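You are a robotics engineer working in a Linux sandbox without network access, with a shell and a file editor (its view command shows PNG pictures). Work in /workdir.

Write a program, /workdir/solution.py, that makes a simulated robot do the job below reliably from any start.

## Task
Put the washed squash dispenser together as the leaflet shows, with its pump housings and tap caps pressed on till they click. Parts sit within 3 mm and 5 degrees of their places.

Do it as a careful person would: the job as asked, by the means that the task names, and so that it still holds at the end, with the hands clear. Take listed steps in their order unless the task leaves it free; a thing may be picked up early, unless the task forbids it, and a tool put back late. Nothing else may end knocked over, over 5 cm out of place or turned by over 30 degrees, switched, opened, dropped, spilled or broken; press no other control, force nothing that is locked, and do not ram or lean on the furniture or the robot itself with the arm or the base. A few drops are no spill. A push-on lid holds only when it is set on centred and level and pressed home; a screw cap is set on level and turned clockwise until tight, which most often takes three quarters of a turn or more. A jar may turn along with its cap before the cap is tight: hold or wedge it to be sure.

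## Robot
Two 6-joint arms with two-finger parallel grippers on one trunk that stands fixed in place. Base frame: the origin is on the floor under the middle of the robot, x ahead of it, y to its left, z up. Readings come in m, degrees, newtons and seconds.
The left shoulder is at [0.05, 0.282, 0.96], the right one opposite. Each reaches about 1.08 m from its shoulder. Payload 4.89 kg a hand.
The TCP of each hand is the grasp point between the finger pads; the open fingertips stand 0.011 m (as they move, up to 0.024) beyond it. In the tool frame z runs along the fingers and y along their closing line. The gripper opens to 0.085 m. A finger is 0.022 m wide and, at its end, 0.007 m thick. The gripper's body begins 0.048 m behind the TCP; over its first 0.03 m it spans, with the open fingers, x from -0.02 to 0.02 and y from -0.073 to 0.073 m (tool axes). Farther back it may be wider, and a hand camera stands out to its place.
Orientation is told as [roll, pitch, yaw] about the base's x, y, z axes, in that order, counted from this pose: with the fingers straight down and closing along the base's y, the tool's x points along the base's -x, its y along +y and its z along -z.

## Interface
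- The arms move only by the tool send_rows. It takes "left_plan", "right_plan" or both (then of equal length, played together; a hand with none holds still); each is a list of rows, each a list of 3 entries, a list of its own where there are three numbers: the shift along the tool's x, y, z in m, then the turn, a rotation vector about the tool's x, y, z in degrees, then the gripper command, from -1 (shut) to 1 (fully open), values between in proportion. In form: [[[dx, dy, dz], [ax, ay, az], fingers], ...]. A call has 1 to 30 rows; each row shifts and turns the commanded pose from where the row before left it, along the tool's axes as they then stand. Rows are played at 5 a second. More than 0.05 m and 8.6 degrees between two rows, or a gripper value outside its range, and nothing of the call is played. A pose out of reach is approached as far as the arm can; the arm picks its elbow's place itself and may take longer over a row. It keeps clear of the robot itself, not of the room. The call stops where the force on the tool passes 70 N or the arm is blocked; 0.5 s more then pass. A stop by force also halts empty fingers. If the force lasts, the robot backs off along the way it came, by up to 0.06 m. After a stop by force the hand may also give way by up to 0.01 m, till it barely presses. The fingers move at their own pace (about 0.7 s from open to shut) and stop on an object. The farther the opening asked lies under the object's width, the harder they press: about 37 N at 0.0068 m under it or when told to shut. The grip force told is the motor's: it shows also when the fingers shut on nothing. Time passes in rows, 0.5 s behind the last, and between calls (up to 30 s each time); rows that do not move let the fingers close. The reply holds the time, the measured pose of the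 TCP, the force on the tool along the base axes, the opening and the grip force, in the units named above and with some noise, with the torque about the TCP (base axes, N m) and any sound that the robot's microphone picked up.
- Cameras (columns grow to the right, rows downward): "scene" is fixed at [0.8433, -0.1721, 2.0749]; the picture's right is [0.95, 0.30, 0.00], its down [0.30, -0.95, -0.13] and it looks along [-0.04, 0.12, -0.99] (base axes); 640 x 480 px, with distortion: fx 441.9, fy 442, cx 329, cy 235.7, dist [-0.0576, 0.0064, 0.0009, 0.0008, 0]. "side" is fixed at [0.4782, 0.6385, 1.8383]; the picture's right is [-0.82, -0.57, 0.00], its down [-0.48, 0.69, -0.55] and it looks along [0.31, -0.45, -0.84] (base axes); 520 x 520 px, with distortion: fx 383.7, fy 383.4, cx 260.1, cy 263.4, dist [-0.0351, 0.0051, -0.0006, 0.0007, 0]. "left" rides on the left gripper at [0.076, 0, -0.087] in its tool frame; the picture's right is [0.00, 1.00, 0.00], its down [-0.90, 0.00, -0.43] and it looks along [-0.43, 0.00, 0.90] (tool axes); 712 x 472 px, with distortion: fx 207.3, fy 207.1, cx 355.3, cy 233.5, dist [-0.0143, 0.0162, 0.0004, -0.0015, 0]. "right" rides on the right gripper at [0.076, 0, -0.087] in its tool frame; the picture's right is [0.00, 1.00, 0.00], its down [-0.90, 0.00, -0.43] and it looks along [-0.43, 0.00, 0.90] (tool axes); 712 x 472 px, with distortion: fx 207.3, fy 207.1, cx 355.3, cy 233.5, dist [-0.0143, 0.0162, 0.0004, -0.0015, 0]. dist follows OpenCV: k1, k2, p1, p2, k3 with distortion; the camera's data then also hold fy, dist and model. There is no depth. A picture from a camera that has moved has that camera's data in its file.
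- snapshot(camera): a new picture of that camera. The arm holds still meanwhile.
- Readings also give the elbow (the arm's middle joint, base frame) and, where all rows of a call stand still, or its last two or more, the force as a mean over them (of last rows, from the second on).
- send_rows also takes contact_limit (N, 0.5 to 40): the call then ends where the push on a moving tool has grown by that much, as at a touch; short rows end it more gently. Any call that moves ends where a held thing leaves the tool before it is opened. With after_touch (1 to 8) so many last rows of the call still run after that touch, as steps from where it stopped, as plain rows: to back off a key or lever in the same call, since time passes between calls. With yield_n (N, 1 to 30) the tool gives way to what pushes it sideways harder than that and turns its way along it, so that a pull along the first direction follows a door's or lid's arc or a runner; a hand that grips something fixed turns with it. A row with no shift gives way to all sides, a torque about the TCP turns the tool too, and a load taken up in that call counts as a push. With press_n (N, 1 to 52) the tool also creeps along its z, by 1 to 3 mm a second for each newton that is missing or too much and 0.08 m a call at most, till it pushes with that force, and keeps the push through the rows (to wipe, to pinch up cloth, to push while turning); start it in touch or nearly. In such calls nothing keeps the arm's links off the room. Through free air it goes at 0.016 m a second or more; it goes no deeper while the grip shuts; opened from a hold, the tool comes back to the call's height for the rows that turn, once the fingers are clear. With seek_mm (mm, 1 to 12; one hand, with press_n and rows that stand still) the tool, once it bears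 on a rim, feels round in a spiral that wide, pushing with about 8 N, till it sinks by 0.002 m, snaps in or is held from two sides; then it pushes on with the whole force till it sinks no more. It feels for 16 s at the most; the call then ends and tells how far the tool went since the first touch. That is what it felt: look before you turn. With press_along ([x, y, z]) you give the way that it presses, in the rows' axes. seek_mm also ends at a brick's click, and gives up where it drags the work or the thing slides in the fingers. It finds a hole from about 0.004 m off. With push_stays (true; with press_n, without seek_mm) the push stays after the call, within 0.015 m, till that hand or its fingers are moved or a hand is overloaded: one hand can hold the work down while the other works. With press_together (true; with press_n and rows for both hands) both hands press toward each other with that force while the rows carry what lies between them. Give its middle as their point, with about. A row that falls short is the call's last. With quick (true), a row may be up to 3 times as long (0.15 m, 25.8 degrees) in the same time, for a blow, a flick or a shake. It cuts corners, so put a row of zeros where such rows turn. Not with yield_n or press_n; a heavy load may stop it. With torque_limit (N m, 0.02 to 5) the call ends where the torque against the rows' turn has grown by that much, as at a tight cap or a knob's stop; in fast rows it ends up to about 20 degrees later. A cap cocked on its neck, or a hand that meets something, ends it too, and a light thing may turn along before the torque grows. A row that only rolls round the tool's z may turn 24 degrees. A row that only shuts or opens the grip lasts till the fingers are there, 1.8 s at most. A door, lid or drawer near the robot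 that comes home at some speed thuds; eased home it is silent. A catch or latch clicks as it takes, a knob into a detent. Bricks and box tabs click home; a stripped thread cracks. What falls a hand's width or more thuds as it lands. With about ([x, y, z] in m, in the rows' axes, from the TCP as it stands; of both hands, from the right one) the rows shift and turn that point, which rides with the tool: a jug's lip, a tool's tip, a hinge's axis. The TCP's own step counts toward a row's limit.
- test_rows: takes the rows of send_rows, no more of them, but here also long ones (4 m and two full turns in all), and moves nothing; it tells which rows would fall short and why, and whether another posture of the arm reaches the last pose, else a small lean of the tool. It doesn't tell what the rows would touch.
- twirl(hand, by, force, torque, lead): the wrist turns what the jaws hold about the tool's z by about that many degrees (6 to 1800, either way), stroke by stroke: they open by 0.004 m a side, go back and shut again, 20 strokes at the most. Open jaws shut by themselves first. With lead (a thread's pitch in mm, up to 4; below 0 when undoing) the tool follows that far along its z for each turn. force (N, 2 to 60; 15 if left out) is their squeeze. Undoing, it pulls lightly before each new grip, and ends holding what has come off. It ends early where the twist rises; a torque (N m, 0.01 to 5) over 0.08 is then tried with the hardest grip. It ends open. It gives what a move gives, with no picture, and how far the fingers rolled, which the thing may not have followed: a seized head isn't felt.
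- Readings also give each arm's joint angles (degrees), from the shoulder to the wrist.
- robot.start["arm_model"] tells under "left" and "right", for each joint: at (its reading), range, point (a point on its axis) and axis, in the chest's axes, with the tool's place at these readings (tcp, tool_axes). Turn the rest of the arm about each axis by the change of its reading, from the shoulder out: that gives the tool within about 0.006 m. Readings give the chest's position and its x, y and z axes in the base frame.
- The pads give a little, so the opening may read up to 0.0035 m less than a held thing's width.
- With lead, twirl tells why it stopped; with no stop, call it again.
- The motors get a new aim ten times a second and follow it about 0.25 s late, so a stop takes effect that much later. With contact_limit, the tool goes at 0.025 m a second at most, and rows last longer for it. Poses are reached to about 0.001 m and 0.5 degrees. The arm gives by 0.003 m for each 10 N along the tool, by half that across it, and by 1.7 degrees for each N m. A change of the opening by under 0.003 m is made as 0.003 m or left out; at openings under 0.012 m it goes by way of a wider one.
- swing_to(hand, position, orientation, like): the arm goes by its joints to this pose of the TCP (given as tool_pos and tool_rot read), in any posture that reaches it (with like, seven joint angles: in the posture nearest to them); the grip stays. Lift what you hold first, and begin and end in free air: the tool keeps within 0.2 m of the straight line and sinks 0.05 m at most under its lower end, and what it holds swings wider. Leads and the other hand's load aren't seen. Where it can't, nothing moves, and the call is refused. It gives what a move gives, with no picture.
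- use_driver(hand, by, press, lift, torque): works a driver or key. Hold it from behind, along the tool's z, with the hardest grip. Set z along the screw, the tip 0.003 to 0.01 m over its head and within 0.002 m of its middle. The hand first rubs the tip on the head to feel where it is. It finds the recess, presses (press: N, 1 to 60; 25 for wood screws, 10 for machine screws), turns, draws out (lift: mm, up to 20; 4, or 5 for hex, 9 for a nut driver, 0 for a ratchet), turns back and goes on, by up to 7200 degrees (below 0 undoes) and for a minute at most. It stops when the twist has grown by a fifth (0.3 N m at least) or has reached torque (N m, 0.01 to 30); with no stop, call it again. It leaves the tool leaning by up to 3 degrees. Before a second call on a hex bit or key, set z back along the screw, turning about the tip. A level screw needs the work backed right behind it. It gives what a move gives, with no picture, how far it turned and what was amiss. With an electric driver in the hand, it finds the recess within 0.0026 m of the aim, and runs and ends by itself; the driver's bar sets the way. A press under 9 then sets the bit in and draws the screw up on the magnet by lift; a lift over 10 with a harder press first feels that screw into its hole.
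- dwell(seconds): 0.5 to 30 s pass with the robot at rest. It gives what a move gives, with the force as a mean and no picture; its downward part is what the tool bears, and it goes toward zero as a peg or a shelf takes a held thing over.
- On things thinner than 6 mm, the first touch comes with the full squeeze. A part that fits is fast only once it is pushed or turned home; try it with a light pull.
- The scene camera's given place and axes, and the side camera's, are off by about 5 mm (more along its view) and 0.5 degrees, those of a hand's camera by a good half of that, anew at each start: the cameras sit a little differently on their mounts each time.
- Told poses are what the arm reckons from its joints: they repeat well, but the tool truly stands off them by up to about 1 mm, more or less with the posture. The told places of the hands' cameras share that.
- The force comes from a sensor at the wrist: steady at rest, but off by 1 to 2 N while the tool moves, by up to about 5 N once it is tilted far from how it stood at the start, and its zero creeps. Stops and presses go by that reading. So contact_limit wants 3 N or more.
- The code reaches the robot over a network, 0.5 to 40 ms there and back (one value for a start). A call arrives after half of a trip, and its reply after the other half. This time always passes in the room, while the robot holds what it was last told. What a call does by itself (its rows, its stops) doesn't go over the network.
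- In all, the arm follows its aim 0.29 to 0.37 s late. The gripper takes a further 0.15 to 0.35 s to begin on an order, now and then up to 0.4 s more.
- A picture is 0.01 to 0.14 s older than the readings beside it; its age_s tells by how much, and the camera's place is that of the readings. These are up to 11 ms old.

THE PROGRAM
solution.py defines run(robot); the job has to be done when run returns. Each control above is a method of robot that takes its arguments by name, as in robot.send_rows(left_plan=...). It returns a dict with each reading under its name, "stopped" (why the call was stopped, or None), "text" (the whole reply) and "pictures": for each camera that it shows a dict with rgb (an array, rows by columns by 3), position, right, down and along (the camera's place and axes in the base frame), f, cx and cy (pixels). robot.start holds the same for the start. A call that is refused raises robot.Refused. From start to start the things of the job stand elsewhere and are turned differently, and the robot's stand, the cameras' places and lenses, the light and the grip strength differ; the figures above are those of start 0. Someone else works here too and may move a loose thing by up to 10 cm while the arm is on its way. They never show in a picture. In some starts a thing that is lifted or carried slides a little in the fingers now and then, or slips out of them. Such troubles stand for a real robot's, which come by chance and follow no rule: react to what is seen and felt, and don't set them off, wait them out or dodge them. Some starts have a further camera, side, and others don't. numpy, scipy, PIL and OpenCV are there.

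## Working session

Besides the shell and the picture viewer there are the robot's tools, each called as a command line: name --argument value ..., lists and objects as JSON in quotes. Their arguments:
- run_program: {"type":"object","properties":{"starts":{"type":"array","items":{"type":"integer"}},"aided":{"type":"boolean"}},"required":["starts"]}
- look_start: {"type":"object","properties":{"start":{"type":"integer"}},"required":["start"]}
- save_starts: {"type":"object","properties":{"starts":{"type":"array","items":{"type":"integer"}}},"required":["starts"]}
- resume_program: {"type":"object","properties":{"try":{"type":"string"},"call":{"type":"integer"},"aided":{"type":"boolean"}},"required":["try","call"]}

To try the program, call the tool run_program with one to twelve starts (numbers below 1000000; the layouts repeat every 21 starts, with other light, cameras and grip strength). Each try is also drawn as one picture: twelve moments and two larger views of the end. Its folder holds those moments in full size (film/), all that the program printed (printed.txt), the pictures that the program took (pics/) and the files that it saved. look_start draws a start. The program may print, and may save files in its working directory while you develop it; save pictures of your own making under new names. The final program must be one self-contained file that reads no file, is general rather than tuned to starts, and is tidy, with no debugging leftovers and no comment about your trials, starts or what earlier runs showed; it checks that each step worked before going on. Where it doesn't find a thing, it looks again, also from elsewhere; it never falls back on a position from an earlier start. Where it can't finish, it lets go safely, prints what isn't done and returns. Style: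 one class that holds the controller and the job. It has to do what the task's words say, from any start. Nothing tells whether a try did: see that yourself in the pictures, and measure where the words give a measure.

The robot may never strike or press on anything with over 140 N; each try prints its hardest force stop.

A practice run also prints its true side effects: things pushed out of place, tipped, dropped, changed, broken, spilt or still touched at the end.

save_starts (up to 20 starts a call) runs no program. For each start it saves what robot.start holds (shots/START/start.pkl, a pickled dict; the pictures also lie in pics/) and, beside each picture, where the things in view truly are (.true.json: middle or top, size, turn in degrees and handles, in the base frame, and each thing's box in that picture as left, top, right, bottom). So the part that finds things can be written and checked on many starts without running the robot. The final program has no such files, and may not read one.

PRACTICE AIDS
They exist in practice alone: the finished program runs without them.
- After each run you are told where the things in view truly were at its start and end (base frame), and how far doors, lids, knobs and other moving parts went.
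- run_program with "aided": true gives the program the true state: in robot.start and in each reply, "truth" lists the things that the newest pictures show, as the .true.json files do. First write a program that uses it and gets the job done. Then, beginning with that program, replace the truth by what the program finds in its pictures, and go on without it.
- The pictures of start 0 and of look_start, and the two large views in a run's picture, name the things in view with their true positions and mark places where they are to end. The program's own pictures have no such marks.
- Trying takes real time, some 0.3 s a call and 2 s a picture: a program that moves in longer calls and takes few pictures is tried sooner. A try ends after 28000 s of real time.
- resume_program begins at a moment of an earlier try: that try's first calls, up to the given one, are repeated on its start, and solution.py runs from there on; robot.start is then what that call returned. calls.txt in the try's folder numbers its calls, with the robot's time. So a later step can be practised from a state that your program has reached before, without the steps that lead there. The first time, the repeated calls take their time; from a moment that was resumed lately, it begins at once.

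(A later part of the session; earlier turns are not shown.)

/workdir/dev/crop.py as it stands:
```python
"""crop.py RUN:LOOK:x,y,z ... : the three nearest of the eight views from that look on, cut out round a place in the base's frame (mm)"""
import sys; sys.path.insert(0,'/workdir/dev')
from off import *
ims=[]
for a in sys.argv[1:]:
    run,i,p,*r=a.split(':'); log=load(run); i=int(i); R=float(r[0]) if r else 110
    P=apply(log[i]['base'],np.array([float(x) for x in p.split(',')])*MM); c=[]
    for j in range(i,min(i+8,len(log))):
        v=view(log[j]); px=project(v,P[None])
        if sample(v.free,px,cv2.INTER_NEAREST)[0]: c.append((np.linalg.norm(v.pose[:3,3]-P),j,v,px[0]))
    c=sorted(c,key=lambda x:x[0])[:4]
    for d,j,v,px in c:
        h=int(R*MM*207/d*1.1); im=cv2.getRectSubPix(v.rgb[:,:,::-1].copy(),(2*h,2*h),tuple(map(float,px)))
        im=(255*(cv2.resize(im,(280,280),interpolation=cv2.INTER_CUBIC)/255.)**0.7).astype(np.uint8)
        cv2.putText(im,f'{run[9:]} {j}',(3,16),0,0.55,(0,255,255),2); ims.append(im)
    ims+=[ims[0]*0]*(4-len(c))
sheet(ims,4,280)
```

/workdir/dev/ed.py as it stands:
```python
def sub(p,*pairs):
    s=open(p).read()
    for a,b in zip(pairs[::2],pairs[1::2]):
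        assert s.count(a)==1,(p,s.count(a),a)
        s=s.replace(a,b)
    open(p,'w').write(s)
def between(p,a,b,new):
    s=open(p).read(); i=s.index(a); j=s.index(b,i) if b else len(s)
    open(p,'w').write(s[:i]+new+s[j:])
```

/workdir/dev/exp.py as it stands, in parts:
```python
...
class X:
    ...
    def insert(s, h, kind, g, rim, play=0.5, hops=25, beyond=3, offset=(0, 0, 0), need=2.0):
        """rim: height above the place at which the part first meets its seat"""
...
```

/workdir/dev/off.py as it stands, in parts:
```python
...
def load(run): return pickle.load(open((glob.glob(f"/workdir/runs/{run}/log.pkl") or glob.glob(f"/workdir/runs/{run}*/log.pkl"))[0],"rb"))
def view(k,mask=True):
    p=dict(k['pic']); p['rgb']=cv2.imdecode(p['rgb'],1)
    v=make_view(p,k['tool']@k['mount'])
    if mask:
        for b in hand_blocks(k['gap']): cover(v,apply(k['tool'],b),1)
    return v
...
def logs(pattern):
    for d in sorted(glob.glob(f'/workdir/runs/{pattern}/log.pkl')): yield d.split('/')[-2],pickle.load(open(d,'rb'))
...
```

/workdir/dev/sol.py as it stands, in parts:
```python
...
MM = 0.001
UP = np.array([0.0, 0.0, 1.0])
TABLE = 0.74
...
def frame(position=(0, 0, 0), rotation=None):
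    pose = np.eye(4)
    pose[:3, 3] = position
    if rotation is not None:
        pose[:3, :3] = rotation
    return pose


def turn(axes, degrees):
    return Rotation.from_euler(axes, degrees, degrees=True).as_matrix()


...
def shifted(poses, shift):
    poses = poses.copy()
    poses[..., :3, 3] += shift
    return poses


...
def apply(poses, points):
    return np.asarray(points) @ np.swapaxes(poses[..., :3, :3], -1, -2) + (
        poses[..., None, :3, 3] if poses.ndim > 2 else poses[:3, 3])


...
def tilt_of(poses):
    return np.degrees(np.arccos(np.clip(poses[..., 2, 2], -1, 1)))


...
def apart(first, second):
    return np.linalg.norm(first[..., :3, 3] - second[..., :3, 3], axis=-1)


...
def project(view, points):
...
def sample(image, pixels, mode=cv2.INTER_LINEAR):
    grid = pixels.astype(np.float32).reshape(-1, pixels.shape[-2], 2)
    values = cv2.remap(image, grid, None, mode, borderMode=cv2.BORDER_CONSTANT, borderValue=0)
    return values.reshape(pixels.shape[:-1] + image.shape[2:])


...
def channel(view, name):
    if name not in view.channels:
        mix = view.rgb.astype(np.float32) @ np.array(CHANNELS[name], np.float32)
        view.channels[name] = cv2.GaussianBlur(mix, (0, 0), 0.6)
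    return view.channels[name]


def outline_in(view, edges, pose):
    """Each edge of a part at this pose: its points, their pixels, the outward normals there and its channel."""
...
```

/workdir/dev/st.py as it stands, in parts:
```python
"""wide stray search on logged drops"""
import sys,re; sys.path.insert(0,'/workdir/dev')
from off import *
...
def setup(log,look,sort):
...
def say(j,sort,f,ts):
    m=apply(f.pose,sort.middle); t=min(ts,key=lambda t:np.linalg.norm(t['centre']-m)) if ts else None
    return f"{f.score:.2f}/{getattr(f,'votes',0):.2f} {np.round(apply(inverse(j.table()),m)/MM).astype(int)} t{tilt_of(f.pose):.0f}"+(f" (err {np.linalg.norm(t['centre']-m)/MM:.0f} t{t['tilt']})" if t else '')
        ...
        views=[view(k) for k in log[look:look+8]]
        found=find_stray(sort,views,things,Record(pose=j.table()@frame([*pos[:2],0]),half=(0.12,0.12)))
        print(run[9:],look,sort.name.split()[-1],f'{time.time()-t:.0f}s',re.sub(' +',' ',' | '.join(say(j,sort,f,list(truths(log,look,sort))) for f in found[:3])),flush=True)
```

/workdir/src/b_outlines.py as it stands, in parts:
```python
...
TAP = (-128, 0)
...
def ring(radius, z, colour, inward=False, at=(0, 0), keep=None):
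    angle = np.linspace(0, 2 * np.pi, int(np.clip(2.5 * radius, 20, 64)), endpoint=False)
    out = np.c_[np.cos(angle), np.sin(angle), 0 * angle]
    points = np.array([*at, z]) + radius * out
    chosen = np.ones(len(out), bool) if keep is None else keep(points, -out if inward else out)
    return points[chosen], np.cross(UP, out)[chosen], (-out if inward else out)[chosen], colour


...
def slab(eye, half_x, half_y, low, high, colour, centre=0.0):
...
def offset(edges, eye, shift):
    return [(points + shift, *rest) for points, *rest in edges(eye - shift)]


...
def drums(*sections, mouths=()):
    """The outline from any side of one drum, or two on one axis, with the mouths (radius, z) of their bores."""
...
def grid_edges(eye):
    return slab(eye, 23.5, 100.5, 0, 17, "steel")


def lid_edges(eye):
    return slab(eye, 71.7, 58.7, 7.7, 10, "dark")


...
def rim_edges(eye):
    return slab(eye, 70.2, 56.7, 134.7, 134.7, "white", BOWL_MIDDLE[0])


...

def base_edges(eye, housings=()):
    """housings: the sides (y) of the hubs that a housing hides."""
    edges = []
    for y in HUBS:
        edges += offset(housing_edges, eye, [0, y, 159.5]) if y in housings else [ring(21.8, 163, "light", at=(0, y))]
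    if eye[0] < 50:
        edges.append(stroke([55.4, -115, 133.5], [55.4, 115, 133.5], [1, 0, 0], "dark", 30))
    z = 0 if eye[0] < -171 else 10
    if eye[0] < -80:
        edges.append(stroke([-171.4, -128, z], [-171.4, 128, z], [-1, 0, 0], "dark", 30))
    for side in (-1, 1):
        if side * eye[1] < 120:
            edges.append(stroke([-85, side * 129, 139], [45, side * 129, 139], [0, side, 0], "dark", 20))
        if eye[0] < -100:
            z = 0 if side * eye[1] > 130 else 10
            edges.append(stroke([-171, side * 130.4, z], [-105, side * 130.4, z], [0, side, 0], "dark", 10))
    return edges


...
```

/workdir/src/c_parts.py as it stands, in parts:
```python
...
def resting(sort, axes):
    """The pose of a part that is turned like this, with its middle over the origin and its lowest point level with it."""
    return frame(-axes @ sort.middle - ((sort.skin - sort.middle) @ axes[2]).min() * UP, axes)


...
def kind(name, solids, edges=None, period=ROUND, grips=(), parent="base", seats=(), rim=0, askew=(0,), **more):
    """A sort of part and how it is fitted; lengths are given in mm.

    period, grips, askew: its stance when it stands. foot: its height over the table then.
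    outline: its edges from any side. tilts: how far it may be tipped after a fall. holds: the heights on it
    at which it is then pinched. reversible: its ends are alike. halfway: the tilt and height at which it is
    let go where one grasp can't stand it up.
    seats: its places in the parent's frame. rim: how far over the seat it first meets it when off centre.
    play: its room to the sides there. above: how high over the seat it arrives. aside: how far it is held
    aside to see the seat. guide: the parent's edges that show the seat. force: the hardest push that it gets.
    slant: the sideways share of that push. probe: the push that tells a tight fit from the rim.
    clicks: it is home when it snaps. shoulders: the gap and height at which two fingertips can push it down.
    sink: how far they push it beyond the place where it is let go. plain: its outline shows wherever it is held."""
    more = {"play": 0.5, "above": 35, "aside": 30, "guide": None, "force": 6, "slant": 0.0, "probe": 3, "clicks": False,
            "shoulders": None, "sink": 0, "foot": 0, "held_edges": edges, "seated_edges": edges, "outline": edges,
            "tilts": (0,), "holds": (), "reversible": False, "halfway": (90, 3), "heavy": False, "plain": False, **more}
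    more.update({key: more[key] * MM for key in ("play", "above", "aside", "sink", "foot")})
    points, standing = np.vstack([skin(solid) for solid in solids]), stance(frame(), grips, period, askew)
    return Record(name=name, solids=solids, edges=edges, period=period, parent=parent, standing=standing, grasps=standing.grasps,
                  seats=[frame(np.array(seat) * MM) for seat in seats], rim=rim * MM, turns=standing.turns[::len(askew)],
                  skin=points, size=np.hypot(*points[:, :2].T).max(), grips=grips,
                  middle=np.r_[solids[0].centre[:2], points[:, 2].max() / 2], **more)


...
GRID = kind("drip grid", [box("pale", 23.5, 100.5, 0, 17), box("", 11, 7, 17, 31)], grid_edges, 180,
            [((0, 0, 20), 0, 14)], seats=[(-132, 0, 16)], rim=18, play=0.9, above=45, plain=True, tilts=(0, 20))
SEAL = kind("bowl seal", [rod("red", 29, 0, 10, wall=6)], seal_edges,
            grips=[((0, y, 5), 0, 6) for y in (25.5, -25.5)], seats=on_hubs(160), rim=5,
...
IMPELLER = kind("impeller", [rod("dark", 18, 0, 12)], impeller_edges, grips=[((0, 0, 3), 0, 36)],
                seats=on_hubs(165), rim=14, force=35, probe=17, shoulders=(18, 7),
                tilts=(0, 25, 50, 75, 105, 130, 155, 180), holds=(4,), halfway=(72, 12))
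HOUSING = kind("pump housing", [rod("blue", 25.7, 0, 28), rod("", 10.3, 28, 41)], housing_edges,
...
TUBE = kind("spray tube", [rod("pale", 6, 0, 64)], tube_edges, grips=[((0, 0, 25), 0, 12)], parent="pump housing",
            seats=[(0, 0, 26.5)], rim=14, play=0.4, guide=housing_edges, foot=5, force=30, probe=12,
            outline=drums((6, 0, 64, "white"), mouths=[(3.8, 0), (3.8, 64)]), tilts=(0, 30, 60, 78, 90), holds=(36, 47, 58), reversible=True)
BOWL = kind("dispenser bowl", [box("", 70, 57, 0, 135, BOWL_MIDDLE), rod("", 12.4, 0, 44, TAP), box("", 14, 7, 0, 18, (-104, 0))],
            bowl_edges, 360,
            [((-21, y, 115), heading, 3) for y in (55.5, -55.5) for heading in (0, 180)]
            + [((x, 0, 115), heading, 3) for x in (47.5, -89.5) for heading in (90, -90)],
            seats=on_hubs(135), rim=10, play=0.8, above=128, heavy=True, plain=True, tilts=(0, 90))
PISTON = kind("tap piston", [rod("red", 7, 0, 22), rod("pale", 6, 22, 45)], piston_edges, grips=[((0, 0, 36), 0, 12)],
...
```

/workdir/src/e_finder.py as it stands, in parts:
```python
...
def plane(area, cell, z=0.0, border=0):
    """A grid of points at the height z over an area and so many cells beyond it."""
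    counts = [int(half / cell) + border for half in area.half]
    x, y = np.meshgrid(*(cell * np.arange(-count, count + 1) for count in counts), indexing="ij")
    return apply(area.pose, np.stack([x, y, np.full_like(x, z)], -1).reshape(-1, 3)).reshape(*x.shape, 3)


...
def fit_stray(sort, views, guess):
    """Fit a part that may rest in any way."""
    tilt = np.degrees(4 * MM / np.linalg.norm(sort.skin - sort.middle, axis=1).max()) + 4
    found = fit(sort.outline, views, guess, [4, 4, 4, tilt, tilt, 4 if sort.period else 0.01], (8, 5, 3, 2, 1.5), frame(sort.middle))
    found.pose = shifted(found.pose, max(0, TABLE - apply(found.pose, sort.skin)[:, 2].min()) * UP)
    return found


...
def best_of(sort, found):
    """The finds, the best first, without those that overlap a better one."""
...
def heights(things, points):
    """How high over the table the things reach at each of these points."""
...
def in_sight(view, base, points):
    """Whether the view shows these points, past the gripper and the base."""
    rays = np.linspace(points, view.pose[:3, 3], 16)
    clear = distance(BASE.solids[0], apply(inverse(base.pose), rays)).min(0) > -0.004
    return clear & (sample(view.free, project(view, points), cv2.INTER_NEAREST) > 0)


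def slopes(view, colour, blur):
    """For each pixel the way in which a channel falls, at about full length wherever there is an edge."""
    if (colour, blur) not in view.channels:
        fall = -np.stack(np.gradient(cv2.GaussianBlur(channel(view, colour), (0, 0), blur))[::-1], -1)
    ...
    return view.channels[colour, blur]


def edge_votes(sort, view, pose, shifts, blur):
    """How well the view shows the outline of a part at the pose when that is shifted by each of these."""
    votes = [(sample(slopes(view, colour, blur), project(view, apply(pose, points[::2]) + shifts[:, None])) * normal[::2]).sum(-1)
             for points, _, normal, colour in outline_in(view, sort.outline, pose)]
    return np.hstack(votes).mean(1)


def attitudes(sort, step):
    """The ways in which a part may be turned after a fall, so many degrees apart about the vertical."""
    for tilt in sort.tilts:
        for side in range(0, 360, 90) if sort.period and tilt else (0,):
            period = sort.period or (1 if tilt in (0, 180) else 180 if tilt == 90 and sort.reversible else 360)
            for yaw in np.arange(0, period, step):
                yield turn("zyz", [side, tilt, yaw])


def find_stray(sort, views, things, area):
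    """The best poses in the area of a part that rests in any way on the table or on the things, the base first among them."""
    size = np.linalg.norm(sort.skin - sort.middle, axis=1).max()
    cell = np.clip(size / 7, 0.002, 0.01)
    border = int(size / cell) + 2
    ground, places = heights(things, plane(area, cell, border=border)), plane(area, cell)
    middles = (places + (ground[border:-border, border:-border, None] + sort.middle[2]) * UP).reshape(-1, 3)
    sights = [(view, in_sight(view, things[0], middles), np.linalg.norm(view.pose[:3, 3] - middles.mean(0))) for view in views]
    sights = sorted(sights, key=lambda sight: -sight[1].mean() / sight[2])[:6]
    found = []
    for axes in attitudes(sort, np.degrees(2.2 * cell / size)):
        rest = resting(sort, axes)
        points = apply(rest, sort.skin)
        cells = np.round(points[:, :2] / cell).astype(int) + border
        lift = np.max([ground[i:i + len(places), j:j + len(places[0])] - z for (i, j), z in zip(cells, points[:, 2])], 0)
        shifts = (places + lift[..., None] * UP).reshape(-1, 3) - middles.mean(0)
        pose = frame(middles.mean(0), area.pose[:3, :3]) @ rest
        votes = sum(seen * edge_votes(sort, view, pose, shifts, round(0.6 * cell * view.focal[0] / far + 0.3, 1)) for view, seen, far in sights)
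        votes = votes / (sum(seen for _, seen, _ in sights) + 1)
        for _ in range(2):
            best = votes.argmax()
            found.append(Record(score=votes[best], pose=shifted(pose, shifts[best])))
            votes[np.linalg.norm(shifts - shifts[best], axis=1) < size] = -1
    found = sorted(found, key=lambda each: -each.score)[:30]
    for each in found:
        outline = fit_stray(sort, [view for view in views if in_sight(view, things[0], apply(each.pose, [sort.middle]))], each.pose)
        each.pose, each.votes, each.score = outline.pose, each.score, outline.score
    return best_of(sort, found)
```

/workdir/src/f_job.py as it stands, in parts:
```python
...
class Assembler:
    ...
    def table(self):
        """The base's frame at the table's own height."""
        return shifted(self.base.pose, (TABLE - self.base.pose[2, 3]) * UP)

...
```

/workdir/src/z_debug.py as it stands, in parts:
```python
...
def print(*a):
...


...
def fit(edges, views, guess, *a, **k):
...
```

View /tmp/m.png

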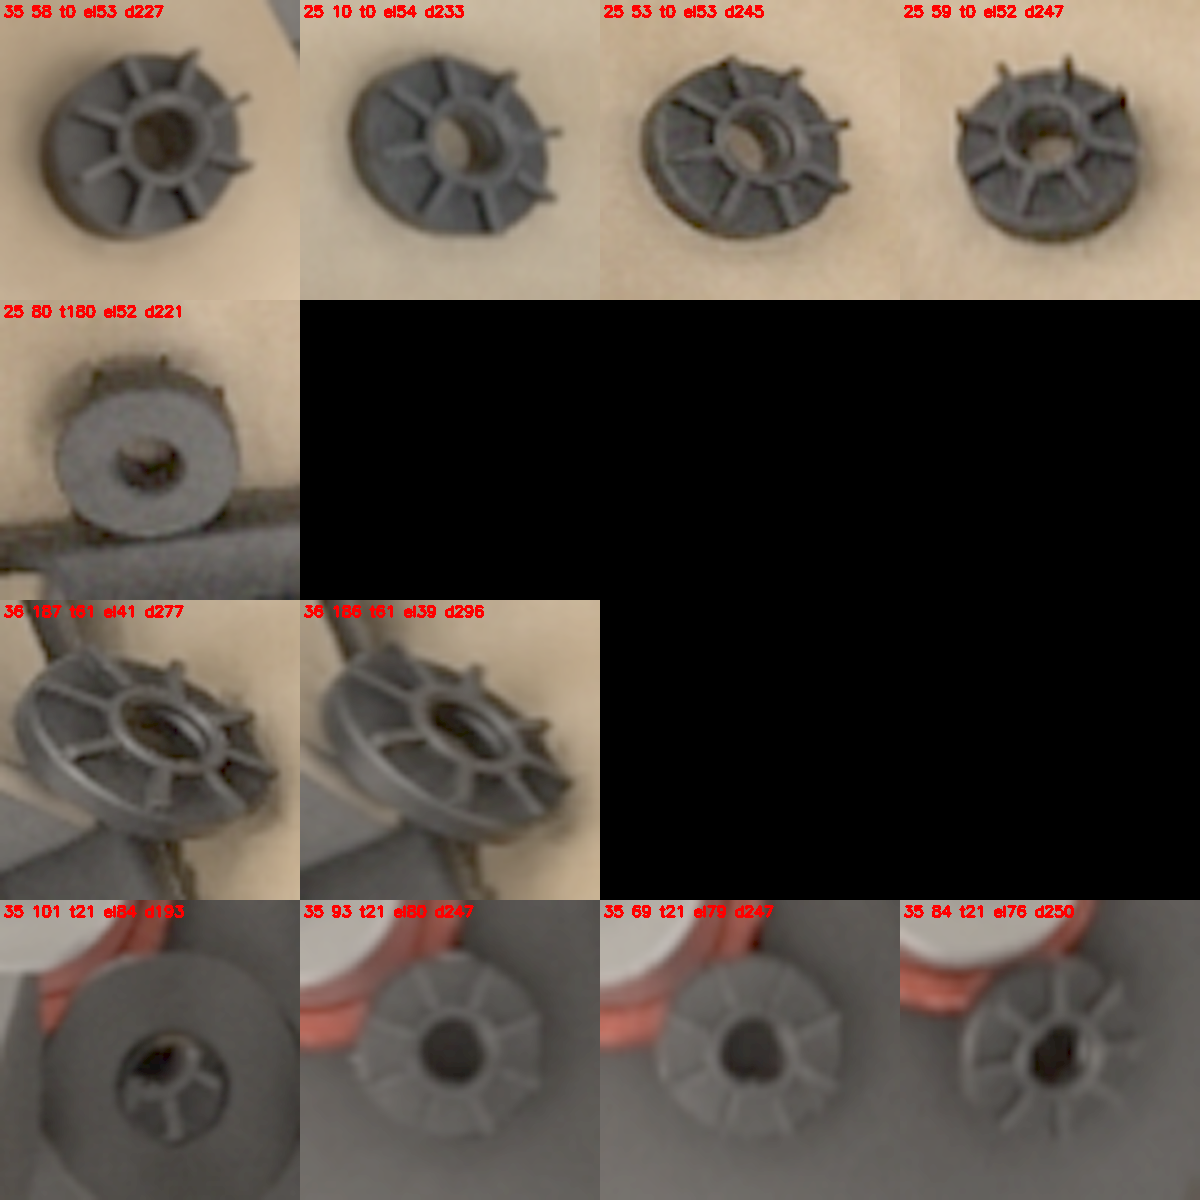

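```bash
cd /workdir && python3 - <<'E'
import sys; sys.path.insert(0,'dev')
from ed import *
p='src/e_finder.py'
between(p,"def edge_votes(","def attitudes(",'''def edge_votes(sort, view, pose, shifts, blur):
    """How well the view shows the outline of a part at the pose when that is shifted by each of these."""
    votes = []
    for points, _, normal, colour in outline_in(view, sort.outline, pose):
        fall = sample(slopes(view, colour, blur), project(view, apply(pose, points[::2]) + shifts[:, None]))
        outward = (fall * normal[::2]).sum(-1)
        votes.append(2 * outward**2 - (fall**2).sum(-1) if colour == "any" else outward)
    return np.hstack(votes).mean(1)


''')
between(p,"def find_stray(",None,'''def stray_candidates(sort, views, things, area):
    """For each way in which a part may be turned, its likeliest pose in a small area, let down on what is there."""
    cell = np.clip(sort.bulk / 7, 0.002, 0.01)
    border = int(sort.bulk / cell) + 2
    ground, places = heights(things, plane(area, cell, border=border)), plane(area, cell)
    middles = (places + (ground[border:-border, border:-border, None] + sort.middle[2]) * UP).reshape(-1, 3)
    centre = middles.mean(0)
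    sights = [(view, in_sight(view, things[0], middles), np.linalg.norm(view.pose[:3, 3] - centre)) for view in views]
    sights = sorted(sights, key=lambda sight: -sight[1].mean() / sight[2])[:5]
    for axes in attitudes(sort, np.degrees(2.2 * cell / sort.bulk)):
        rest = resting(sort, axes)
        points = apply(rest, sort.skin)
        cells = np.round(points[:, :2] / cell).astype(int) + border
        lift = np.max([ground[i:i + len(places), j:j + len(places)] - z for (i, j), z in zip(cells, points[:, 2])], 0)
        pose, shifts = frame(centre, area.pose[:3, :3]) @ rest, (places + lift[..., None] * UP).reshape(-1, 3) - centre
        votes = sum(seen * edge_votes(sort, view, pose, shifts, round(0.6 * cell * view.focal[0] / far + 0.3, 1)) for view, seen, far in sights)
        votes = votes / (sum(seen for _, seen, _ in sights) + 1)
        yield Record(score=votes.max(), pose=shifted(pose, shifts[votes.argmax()]))


def find_stray(sort, views, things, place, tiles=0):
    """The best poses of a part that rests in any way on the table or on the things, of which the base is the first.
    It is sought at a place in the base's frame and so many tiles round it."""
    half, found = 0.035 + sort.bulk / 4, []
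    for shift in product(range(-tiles, tiles + 1), repeat=2):
        middle = apply(things[0].pose, [*(place + 2 * half * np.array(shift)), 0])
        area = Record(pose=frame([*middle[:2], TABLE], things[0].pose[:3, :3]), half=(half, half))
        found += sorted(stray_candidates(sort, views, things, area), key=lambda each: -each.score)[:12 if tiles else 30]
    found = sorted(found, key=lambda each: -each.score)[:50]
    for each in found:
        outline = fit_stray(sort, [view for view in views if in_sight(view, things[0], apply(each.pose, [sort.middle]))], each.pose)
        each.pose, each.votes, each.score = outline.pose, each.score, outline.score
    return best_of(sort, found)
''')
sub(p,"np.linalg.norm(sort.skin - sort.middle, axis=1).max()","sort.bulk")
sub('src/c_parts.py',"""    return Record(name=name,""","""    middle = np.r_[solids[0].centre[:2], points[:, 2].max() / 2]
    return Record(name=name,""","""grips=grips,
                  middle=np.r_[solids[0].centre[:2], points[:, 2].max() / 2], **more)""","""grips=grips,
                  middle=middle, bulk=np.linalg.norm(points - middle, axis=1).max(), **more)""",
"""                tilts=(0, 25, 50, 75, 105, 130, 155, 180), holds=(4,), halfway=(72, 12))""",
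"""                outline=drums((17.9, 0, 6, "any"), mouths=[(6.2, 0), (6.2, 12)]),
                tilts=(0, 25, 50, 75, 105, 130, 155, 180), holds=(4,), halfway=(72, 12))""",
"above=45, plain=True, tilts=(0, 20))","above=45, plain=True,\n            outline=grid_outline, tilts=(0, 20))",
"heavy=True, plain=True, tilts=(0, 90))","heavy=True, plain=True, outline=bowl_outline, tilts=(0, 90))")
sub('src/b_outlines.py','''def lid_edges(eye):''','''def grid_outline(eye):
    return grid_edges(eye) + slab(eye, 11, 7, 17, 31, "dark")


def lid_edges(eye):''','''def base_edges(''','''def bowl_outline(eye):
    return [ring(35, 5, "light"), ring(29.6, 5, "light", True)] + offset(drums((12.3, 0, 44, "white")), eye, [*TAP, 0]) + rim_edges(eye)


def base_edges(''')
sub('dev/st.py',"Record(pose=j.table()@frame([*pos[:2],0]),half=(0.12,0.12))","pos[:2],1")
E
./build.sh; python3 dev/st.py 35:67 36:170 25:66 35:91 31:195 40:206 31:16 40:16 23:73 22:138 23:115 26:95 39:103; python3 dev/crop.py 027_start40:206:-29,280,57:160 027_start31:195:-134,61,66:80
```

```text
22 138 impeller 17s 0.75/0.52 [ -59 -188 6] t179 | 0.41/0.21 [ -10 -139 19] t110 | 0.40/0.25 [ 28 -137 19] t84
23 73 bush 4s 0.92/0.60 [ -94 -119 141] t2 (err 2 t0) | 0.54/0.31 [-118 -88 39] t99 (err 110 t0) | 0.53/0.31 [-121 -53 47] t66 (err 119 t0)
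23 115 impeller 17s 0.93/0.55 [-259 -94 7] t2 (err 2 t0) | 0.91/0.40 [-164 -223 7] t1 (err 1 t0) | 0.59/0.42 [-245 -236 13] t26 (err 81 t0)
25 66 impeller 17s 0.74/0.43 [-117 -150 8] t174 (err 2 t180) | 0.65/0.25 [-239 -290 14] t149 (err 85 t0) | 0.51/0.26 [-136 -82 50] t125 (err 84 t180)
26 95 impeller 16s 0.83/0.39 [-147 -294 7] t0 (err 1 t0) | 0.54/0.28 [ -40 -234 20] t47 (err 123 t0) | 0.53/0.29 [-261 -294 19] t27 (err 114 t0)
31 16 grid 11s 0.60/0.61 [-183 362 21] t14 (err 3 t13) | 0.46/0.27 [-247 393 27] t33 (err 72 t13) | 0.33/0.31 [-111 332 29] t23 (err 78 t13)
31 195 tube 6s 0.47/0.35 [-120 -42 50] t85 (err 105 t0) | 0.43/0.37 [-151 18 38] t93 (err 55 t0) | 0.42/0.37 [-279 171 13] t77 (err 189 t0)
35 67 impeller 17s 0.69/0.23 [-114 -74 58] t62 (err 117 t21) | 0.66/0.33 [-176 -206 15] t146 (err 228 t21) | 0.65/0.27 [-144 -41 52] t48 (err 147 t21)
35 91 impeller 17s 0.83/0.54 [-105 -349 6] t178 (err 2 t180) | 0.45/0.29 [-206 -266 19] t91 (err 131 t180) | 0.45/0.27 [-269 -448 19] t80 (err 191 t180)
36 170 impeller 17s 0.82/0.35 [ -86 -145 18] t58 (err 2 t61) | 0.63/0.25 [-112 -105 147] t47 (err 124 t4) | 0.61/0.25 [-133 -63 52] t105 (err 100 t61)
39 103 impeller 18s 0.87/0.48 [-199 -167 7] t178 (err 1 t0) | 0.64/0.27 [-132 -89 50] t49 (err 112 t0) | 0.52/0.25 [ -6 -287 19] t67 (err 227 t0)
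40 16 grid 12s 0.62/0.55 [-155 361 30] t23 (err 9 t3) | 0.46/0.27 [-209 403 31] t23 (err 71 t3) | 0.41/0.28 [-84 307 33] t22 (err 89 t3)
40 206 bowl 38s 0.23/0.18 [130 279 62] t88 (err 159 t90) | 0.14/0.12 [-175 -63 151] t90 (err 243 t0) | 0.13/0.12 [131 13 73] t4 (err 311 t90)
```

View /tmp/m.png

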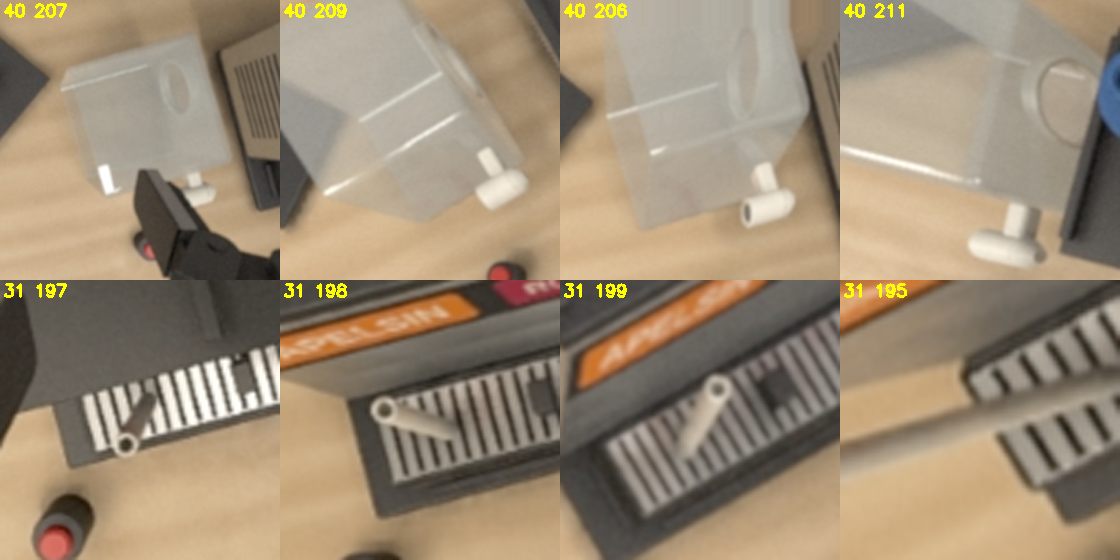

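```bash
cd /workdir && cat > /tmp/t1.py <<'E'
import sys; sys.path.insert(0,'/workdir/dev')
from st import *
def vanes(views,pose):
    angles=np.linspace(0,2*np.pi,96,endpoint=False); res=[]
    for z in (11.5,):
        pts=np.array([[(r*np.cos(a),r*np.sin(a),z) for a in angles] for r in (10.5,12.5,14.5)])*MM
        tot=0
        for v in views:
            px=project(v,apply(pose,pts.reshape(-1,3))).reshape(3,96,2)
            if not sample(v.free,px,cv2.INTER_NEAREST).all(): continue
            prof=np.log(sample(channel(v,'light'),px,cv2.INTER_CUBIC).mean(0)+5)
            s=np.abs(np.fft.rfft(prof))/48
            res.append((np.linalg.norm(v.pose[:3,3]-pose[:3,3]),90-tilt_of(frame())-np.degrees(np.arccos((v.pose[2,3]-pose[2,3])/np.linalg.norm(v.pose[:3,3]-pose[:3,3]))),np.hypot(s[8],s[16]),np.sqrt(np.mean(s[[5,6,10,11,12,13,14,19,20]]**2))))
    return res
out={0:[],1:[]}
for run,log in logs('02[67]_*'):
    for i,k in enumerate(log):
        if 'approach' not in k['tag'] and 'survey' not in k['tag']: continue
        for t in k['truth'] or []:
            if t['name']=='impeller' and t['centre'][2]<0.75 and (t['tilt']<2 or t['tilt']>178):
                cam=(k['tool']@k['mount'])[:3,3]; d=np.linalg.norm(cam-t['centre'])
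                if d<0.27 and (cam[2]-t['centre'][2])/d>0.8:
                    v=view(k); inv=t['tilt']>90
                    g=fit(IMPELLER.edges,[v],frame(np.r_[t['centre'][:2],TABLE+0.006*inv]),[2,2,.1,.01,.01,.01]).pose; g[2,3]=TABLE
                    out[int(inv)]+=[(run[9:],i,*r) for r in vanes([v],g)]
for inv in (0,1):
    a=np.array([x[2:] for x in out[inv]]); print('inverted' if inv else 'upright',len(a))
    print(' amp%',np.percentile(a[:,2]*100,[0,2,10,50,90,100]),' ratio',np.percentile(a[:,2]/a[:,3],[0,2,10,50,90,100]))
print([(x[0],x[1],round(x[2],2),round(x[3]),round(x[4]*100,1),round(x[4]/x[5],1)) for x in sorted(out[0],key=lambda x:x[4]/x[5])[:8]])
print([(x[0],x[1],round(x[2],2),round(x[3]),round(x[4]*100,1),round(x[4]/x[5],1)) for x in out[1]])
E
python3 /tmp/t1.py; cat > /tmp/t2.py <<'E'
import sys; sys.path.insert(0,'/workdir/dev')
from st import *
def test(run,look,sort,centre,axes,variants):
    log=load(run); j,things=setup(log,look,sort); views=[view(k) for k in log[look:look+24]]
    best=None
    for name,o in variants.items():
        s=Record(**{**vars(sort),'outline':o}); r=[]
        for A in axes:
            pose=j.table()@frame(np.array(centre)*MM-A@sort.middle,A)
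            vs=sorted([v for v in views if in_sight(v,j.base,apply(pose,[sort.middle]))],key=lambda v:apart(v.pose,pose))[:5]
            f=fit_stray(s,vs,pose); r.append((f.score,np.mean([edge_votes(s,v,f.pose,np.zeros((1,3)),0.8)[0] for v in vs]),say(j,sort,f,[])))
        print(run[9:],name,[f'{a:.2f} {b:.2f} {c}' for a,b,c in sorted(r)[-1:]])
test('027_start31',195,TUBE,[-134,61,66],[np.eye(3)],{'white':TUBE.outline,'any':drums((6,0,64,'any'),mouths=[(3.8,0),(3.8,64)]),'std':tube_edges})
test('027_start35',67,IMPELLER,[-37,-82,146],[turn('yz',[21,a]) for a in range(0,360,45)],{'any':IMPELLER.outline,'light':drums((17.9,0,6,'light'),mouths=[(6.2,0),(6.2,12)])})
def box_outline(eye): return slab(eye,70,57,0,135,'steel',-21)+offset(drums((12.3, 0, 44, "white")), eye, [*TAP, 0])
test('027_start40',206,BOWL,[-5,285,57],[turn('zyz',[s,90,a]) for s in (90,270) for a in range(70,120,10)],{'now':BOWL.outline})
E
python3 /tmp/t2.py
```

```text
upright 98
 amp% [ 2.   3.5  4.8 10.1 17.  26.8]  ratio [ 2.6  3.2  4.1  6.3 10.6 14.4]
inverted 2
 amp% [0.1 0.1 0.2 0.3 0.4 0.5]  ratio [0.7 0.7 0.8 0.9 1.  1. ]
[('7', 8, np.float64(0.26), 55, np.float32(8.2), np.float32(2.6)), ('40', 8, np.float64(0.25), 57, np.float32(8.4), np.float32(3.2)), ('39', 79, np.float64(0.24), 55, np.float32(8.2), np.float32(3.2)), ('30', 8, np.float64(0.23), 61, np.float32(5.9), np.float32(3.4)), ('18', 47, np.float64(0.25), 54, np.float32(16.1), np.float32(3.4)), ('39', 127, np.float64(0.2), 83, np.float32(2.0), np.float32(3.5)), ('26', 103, np.float64(0.2), 83, np.float32(3.8), np.float32(3.6)), ('28', 104, np.float64(0.21), 79, np.float32(4.9), np.float32(3.8))]
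[('25', 89, np.float64(0.25), 87, np.float32(0.5), np.float32(1.0)), ('35', 99, np.float64(0.2), 78, np.float32(0.1), np.float32(0.7))]
31 white ['0.72 0.46 0.72/0.00 [-135   61   65] t1']
31 any ['0.80 0.52 0.80/0.00 [-135   61   65] t1']
31 std ['0.76 0.50 0.76/0.00 [-135   62   64] t0']
35 any ['0.50 0.37 0.50/0.00 [-37 -81 145] t24']
35 light ['0.47 0.36 0.47/0.00 [-37 -81 146] t24']
40 now ['0.21 0.14 0.21/0.00 [ -4 282  59] t88']
```

```bash
cd /workdir && ls && wc -l src/* && cat build.sh
```

```text
build.sh
dev
pics
runs
shots
solution.py
src
src_024
src_026
src_027
start0
  269 src/a_geometry.py
  202 src/b_outlines.py
  145 src/c_parts.py
  112 src/d_cameras.py
  235 src/e_finder.py
  737 src/f_job.py
  226 src/z_debug.py
 1926 total
#!/bin/bash
cd /workdir
if [ "$1" = final ]; then cat src/[a-f]_*.py > solution.py; else cat src/[a-f]_*.py src/z_debug.py > solution.py; fi
cat src/[a-f]_*.py > dev/sol.py
python3 -c "import sys; sys.path.insert(0,'/workdir'); import solution"
```

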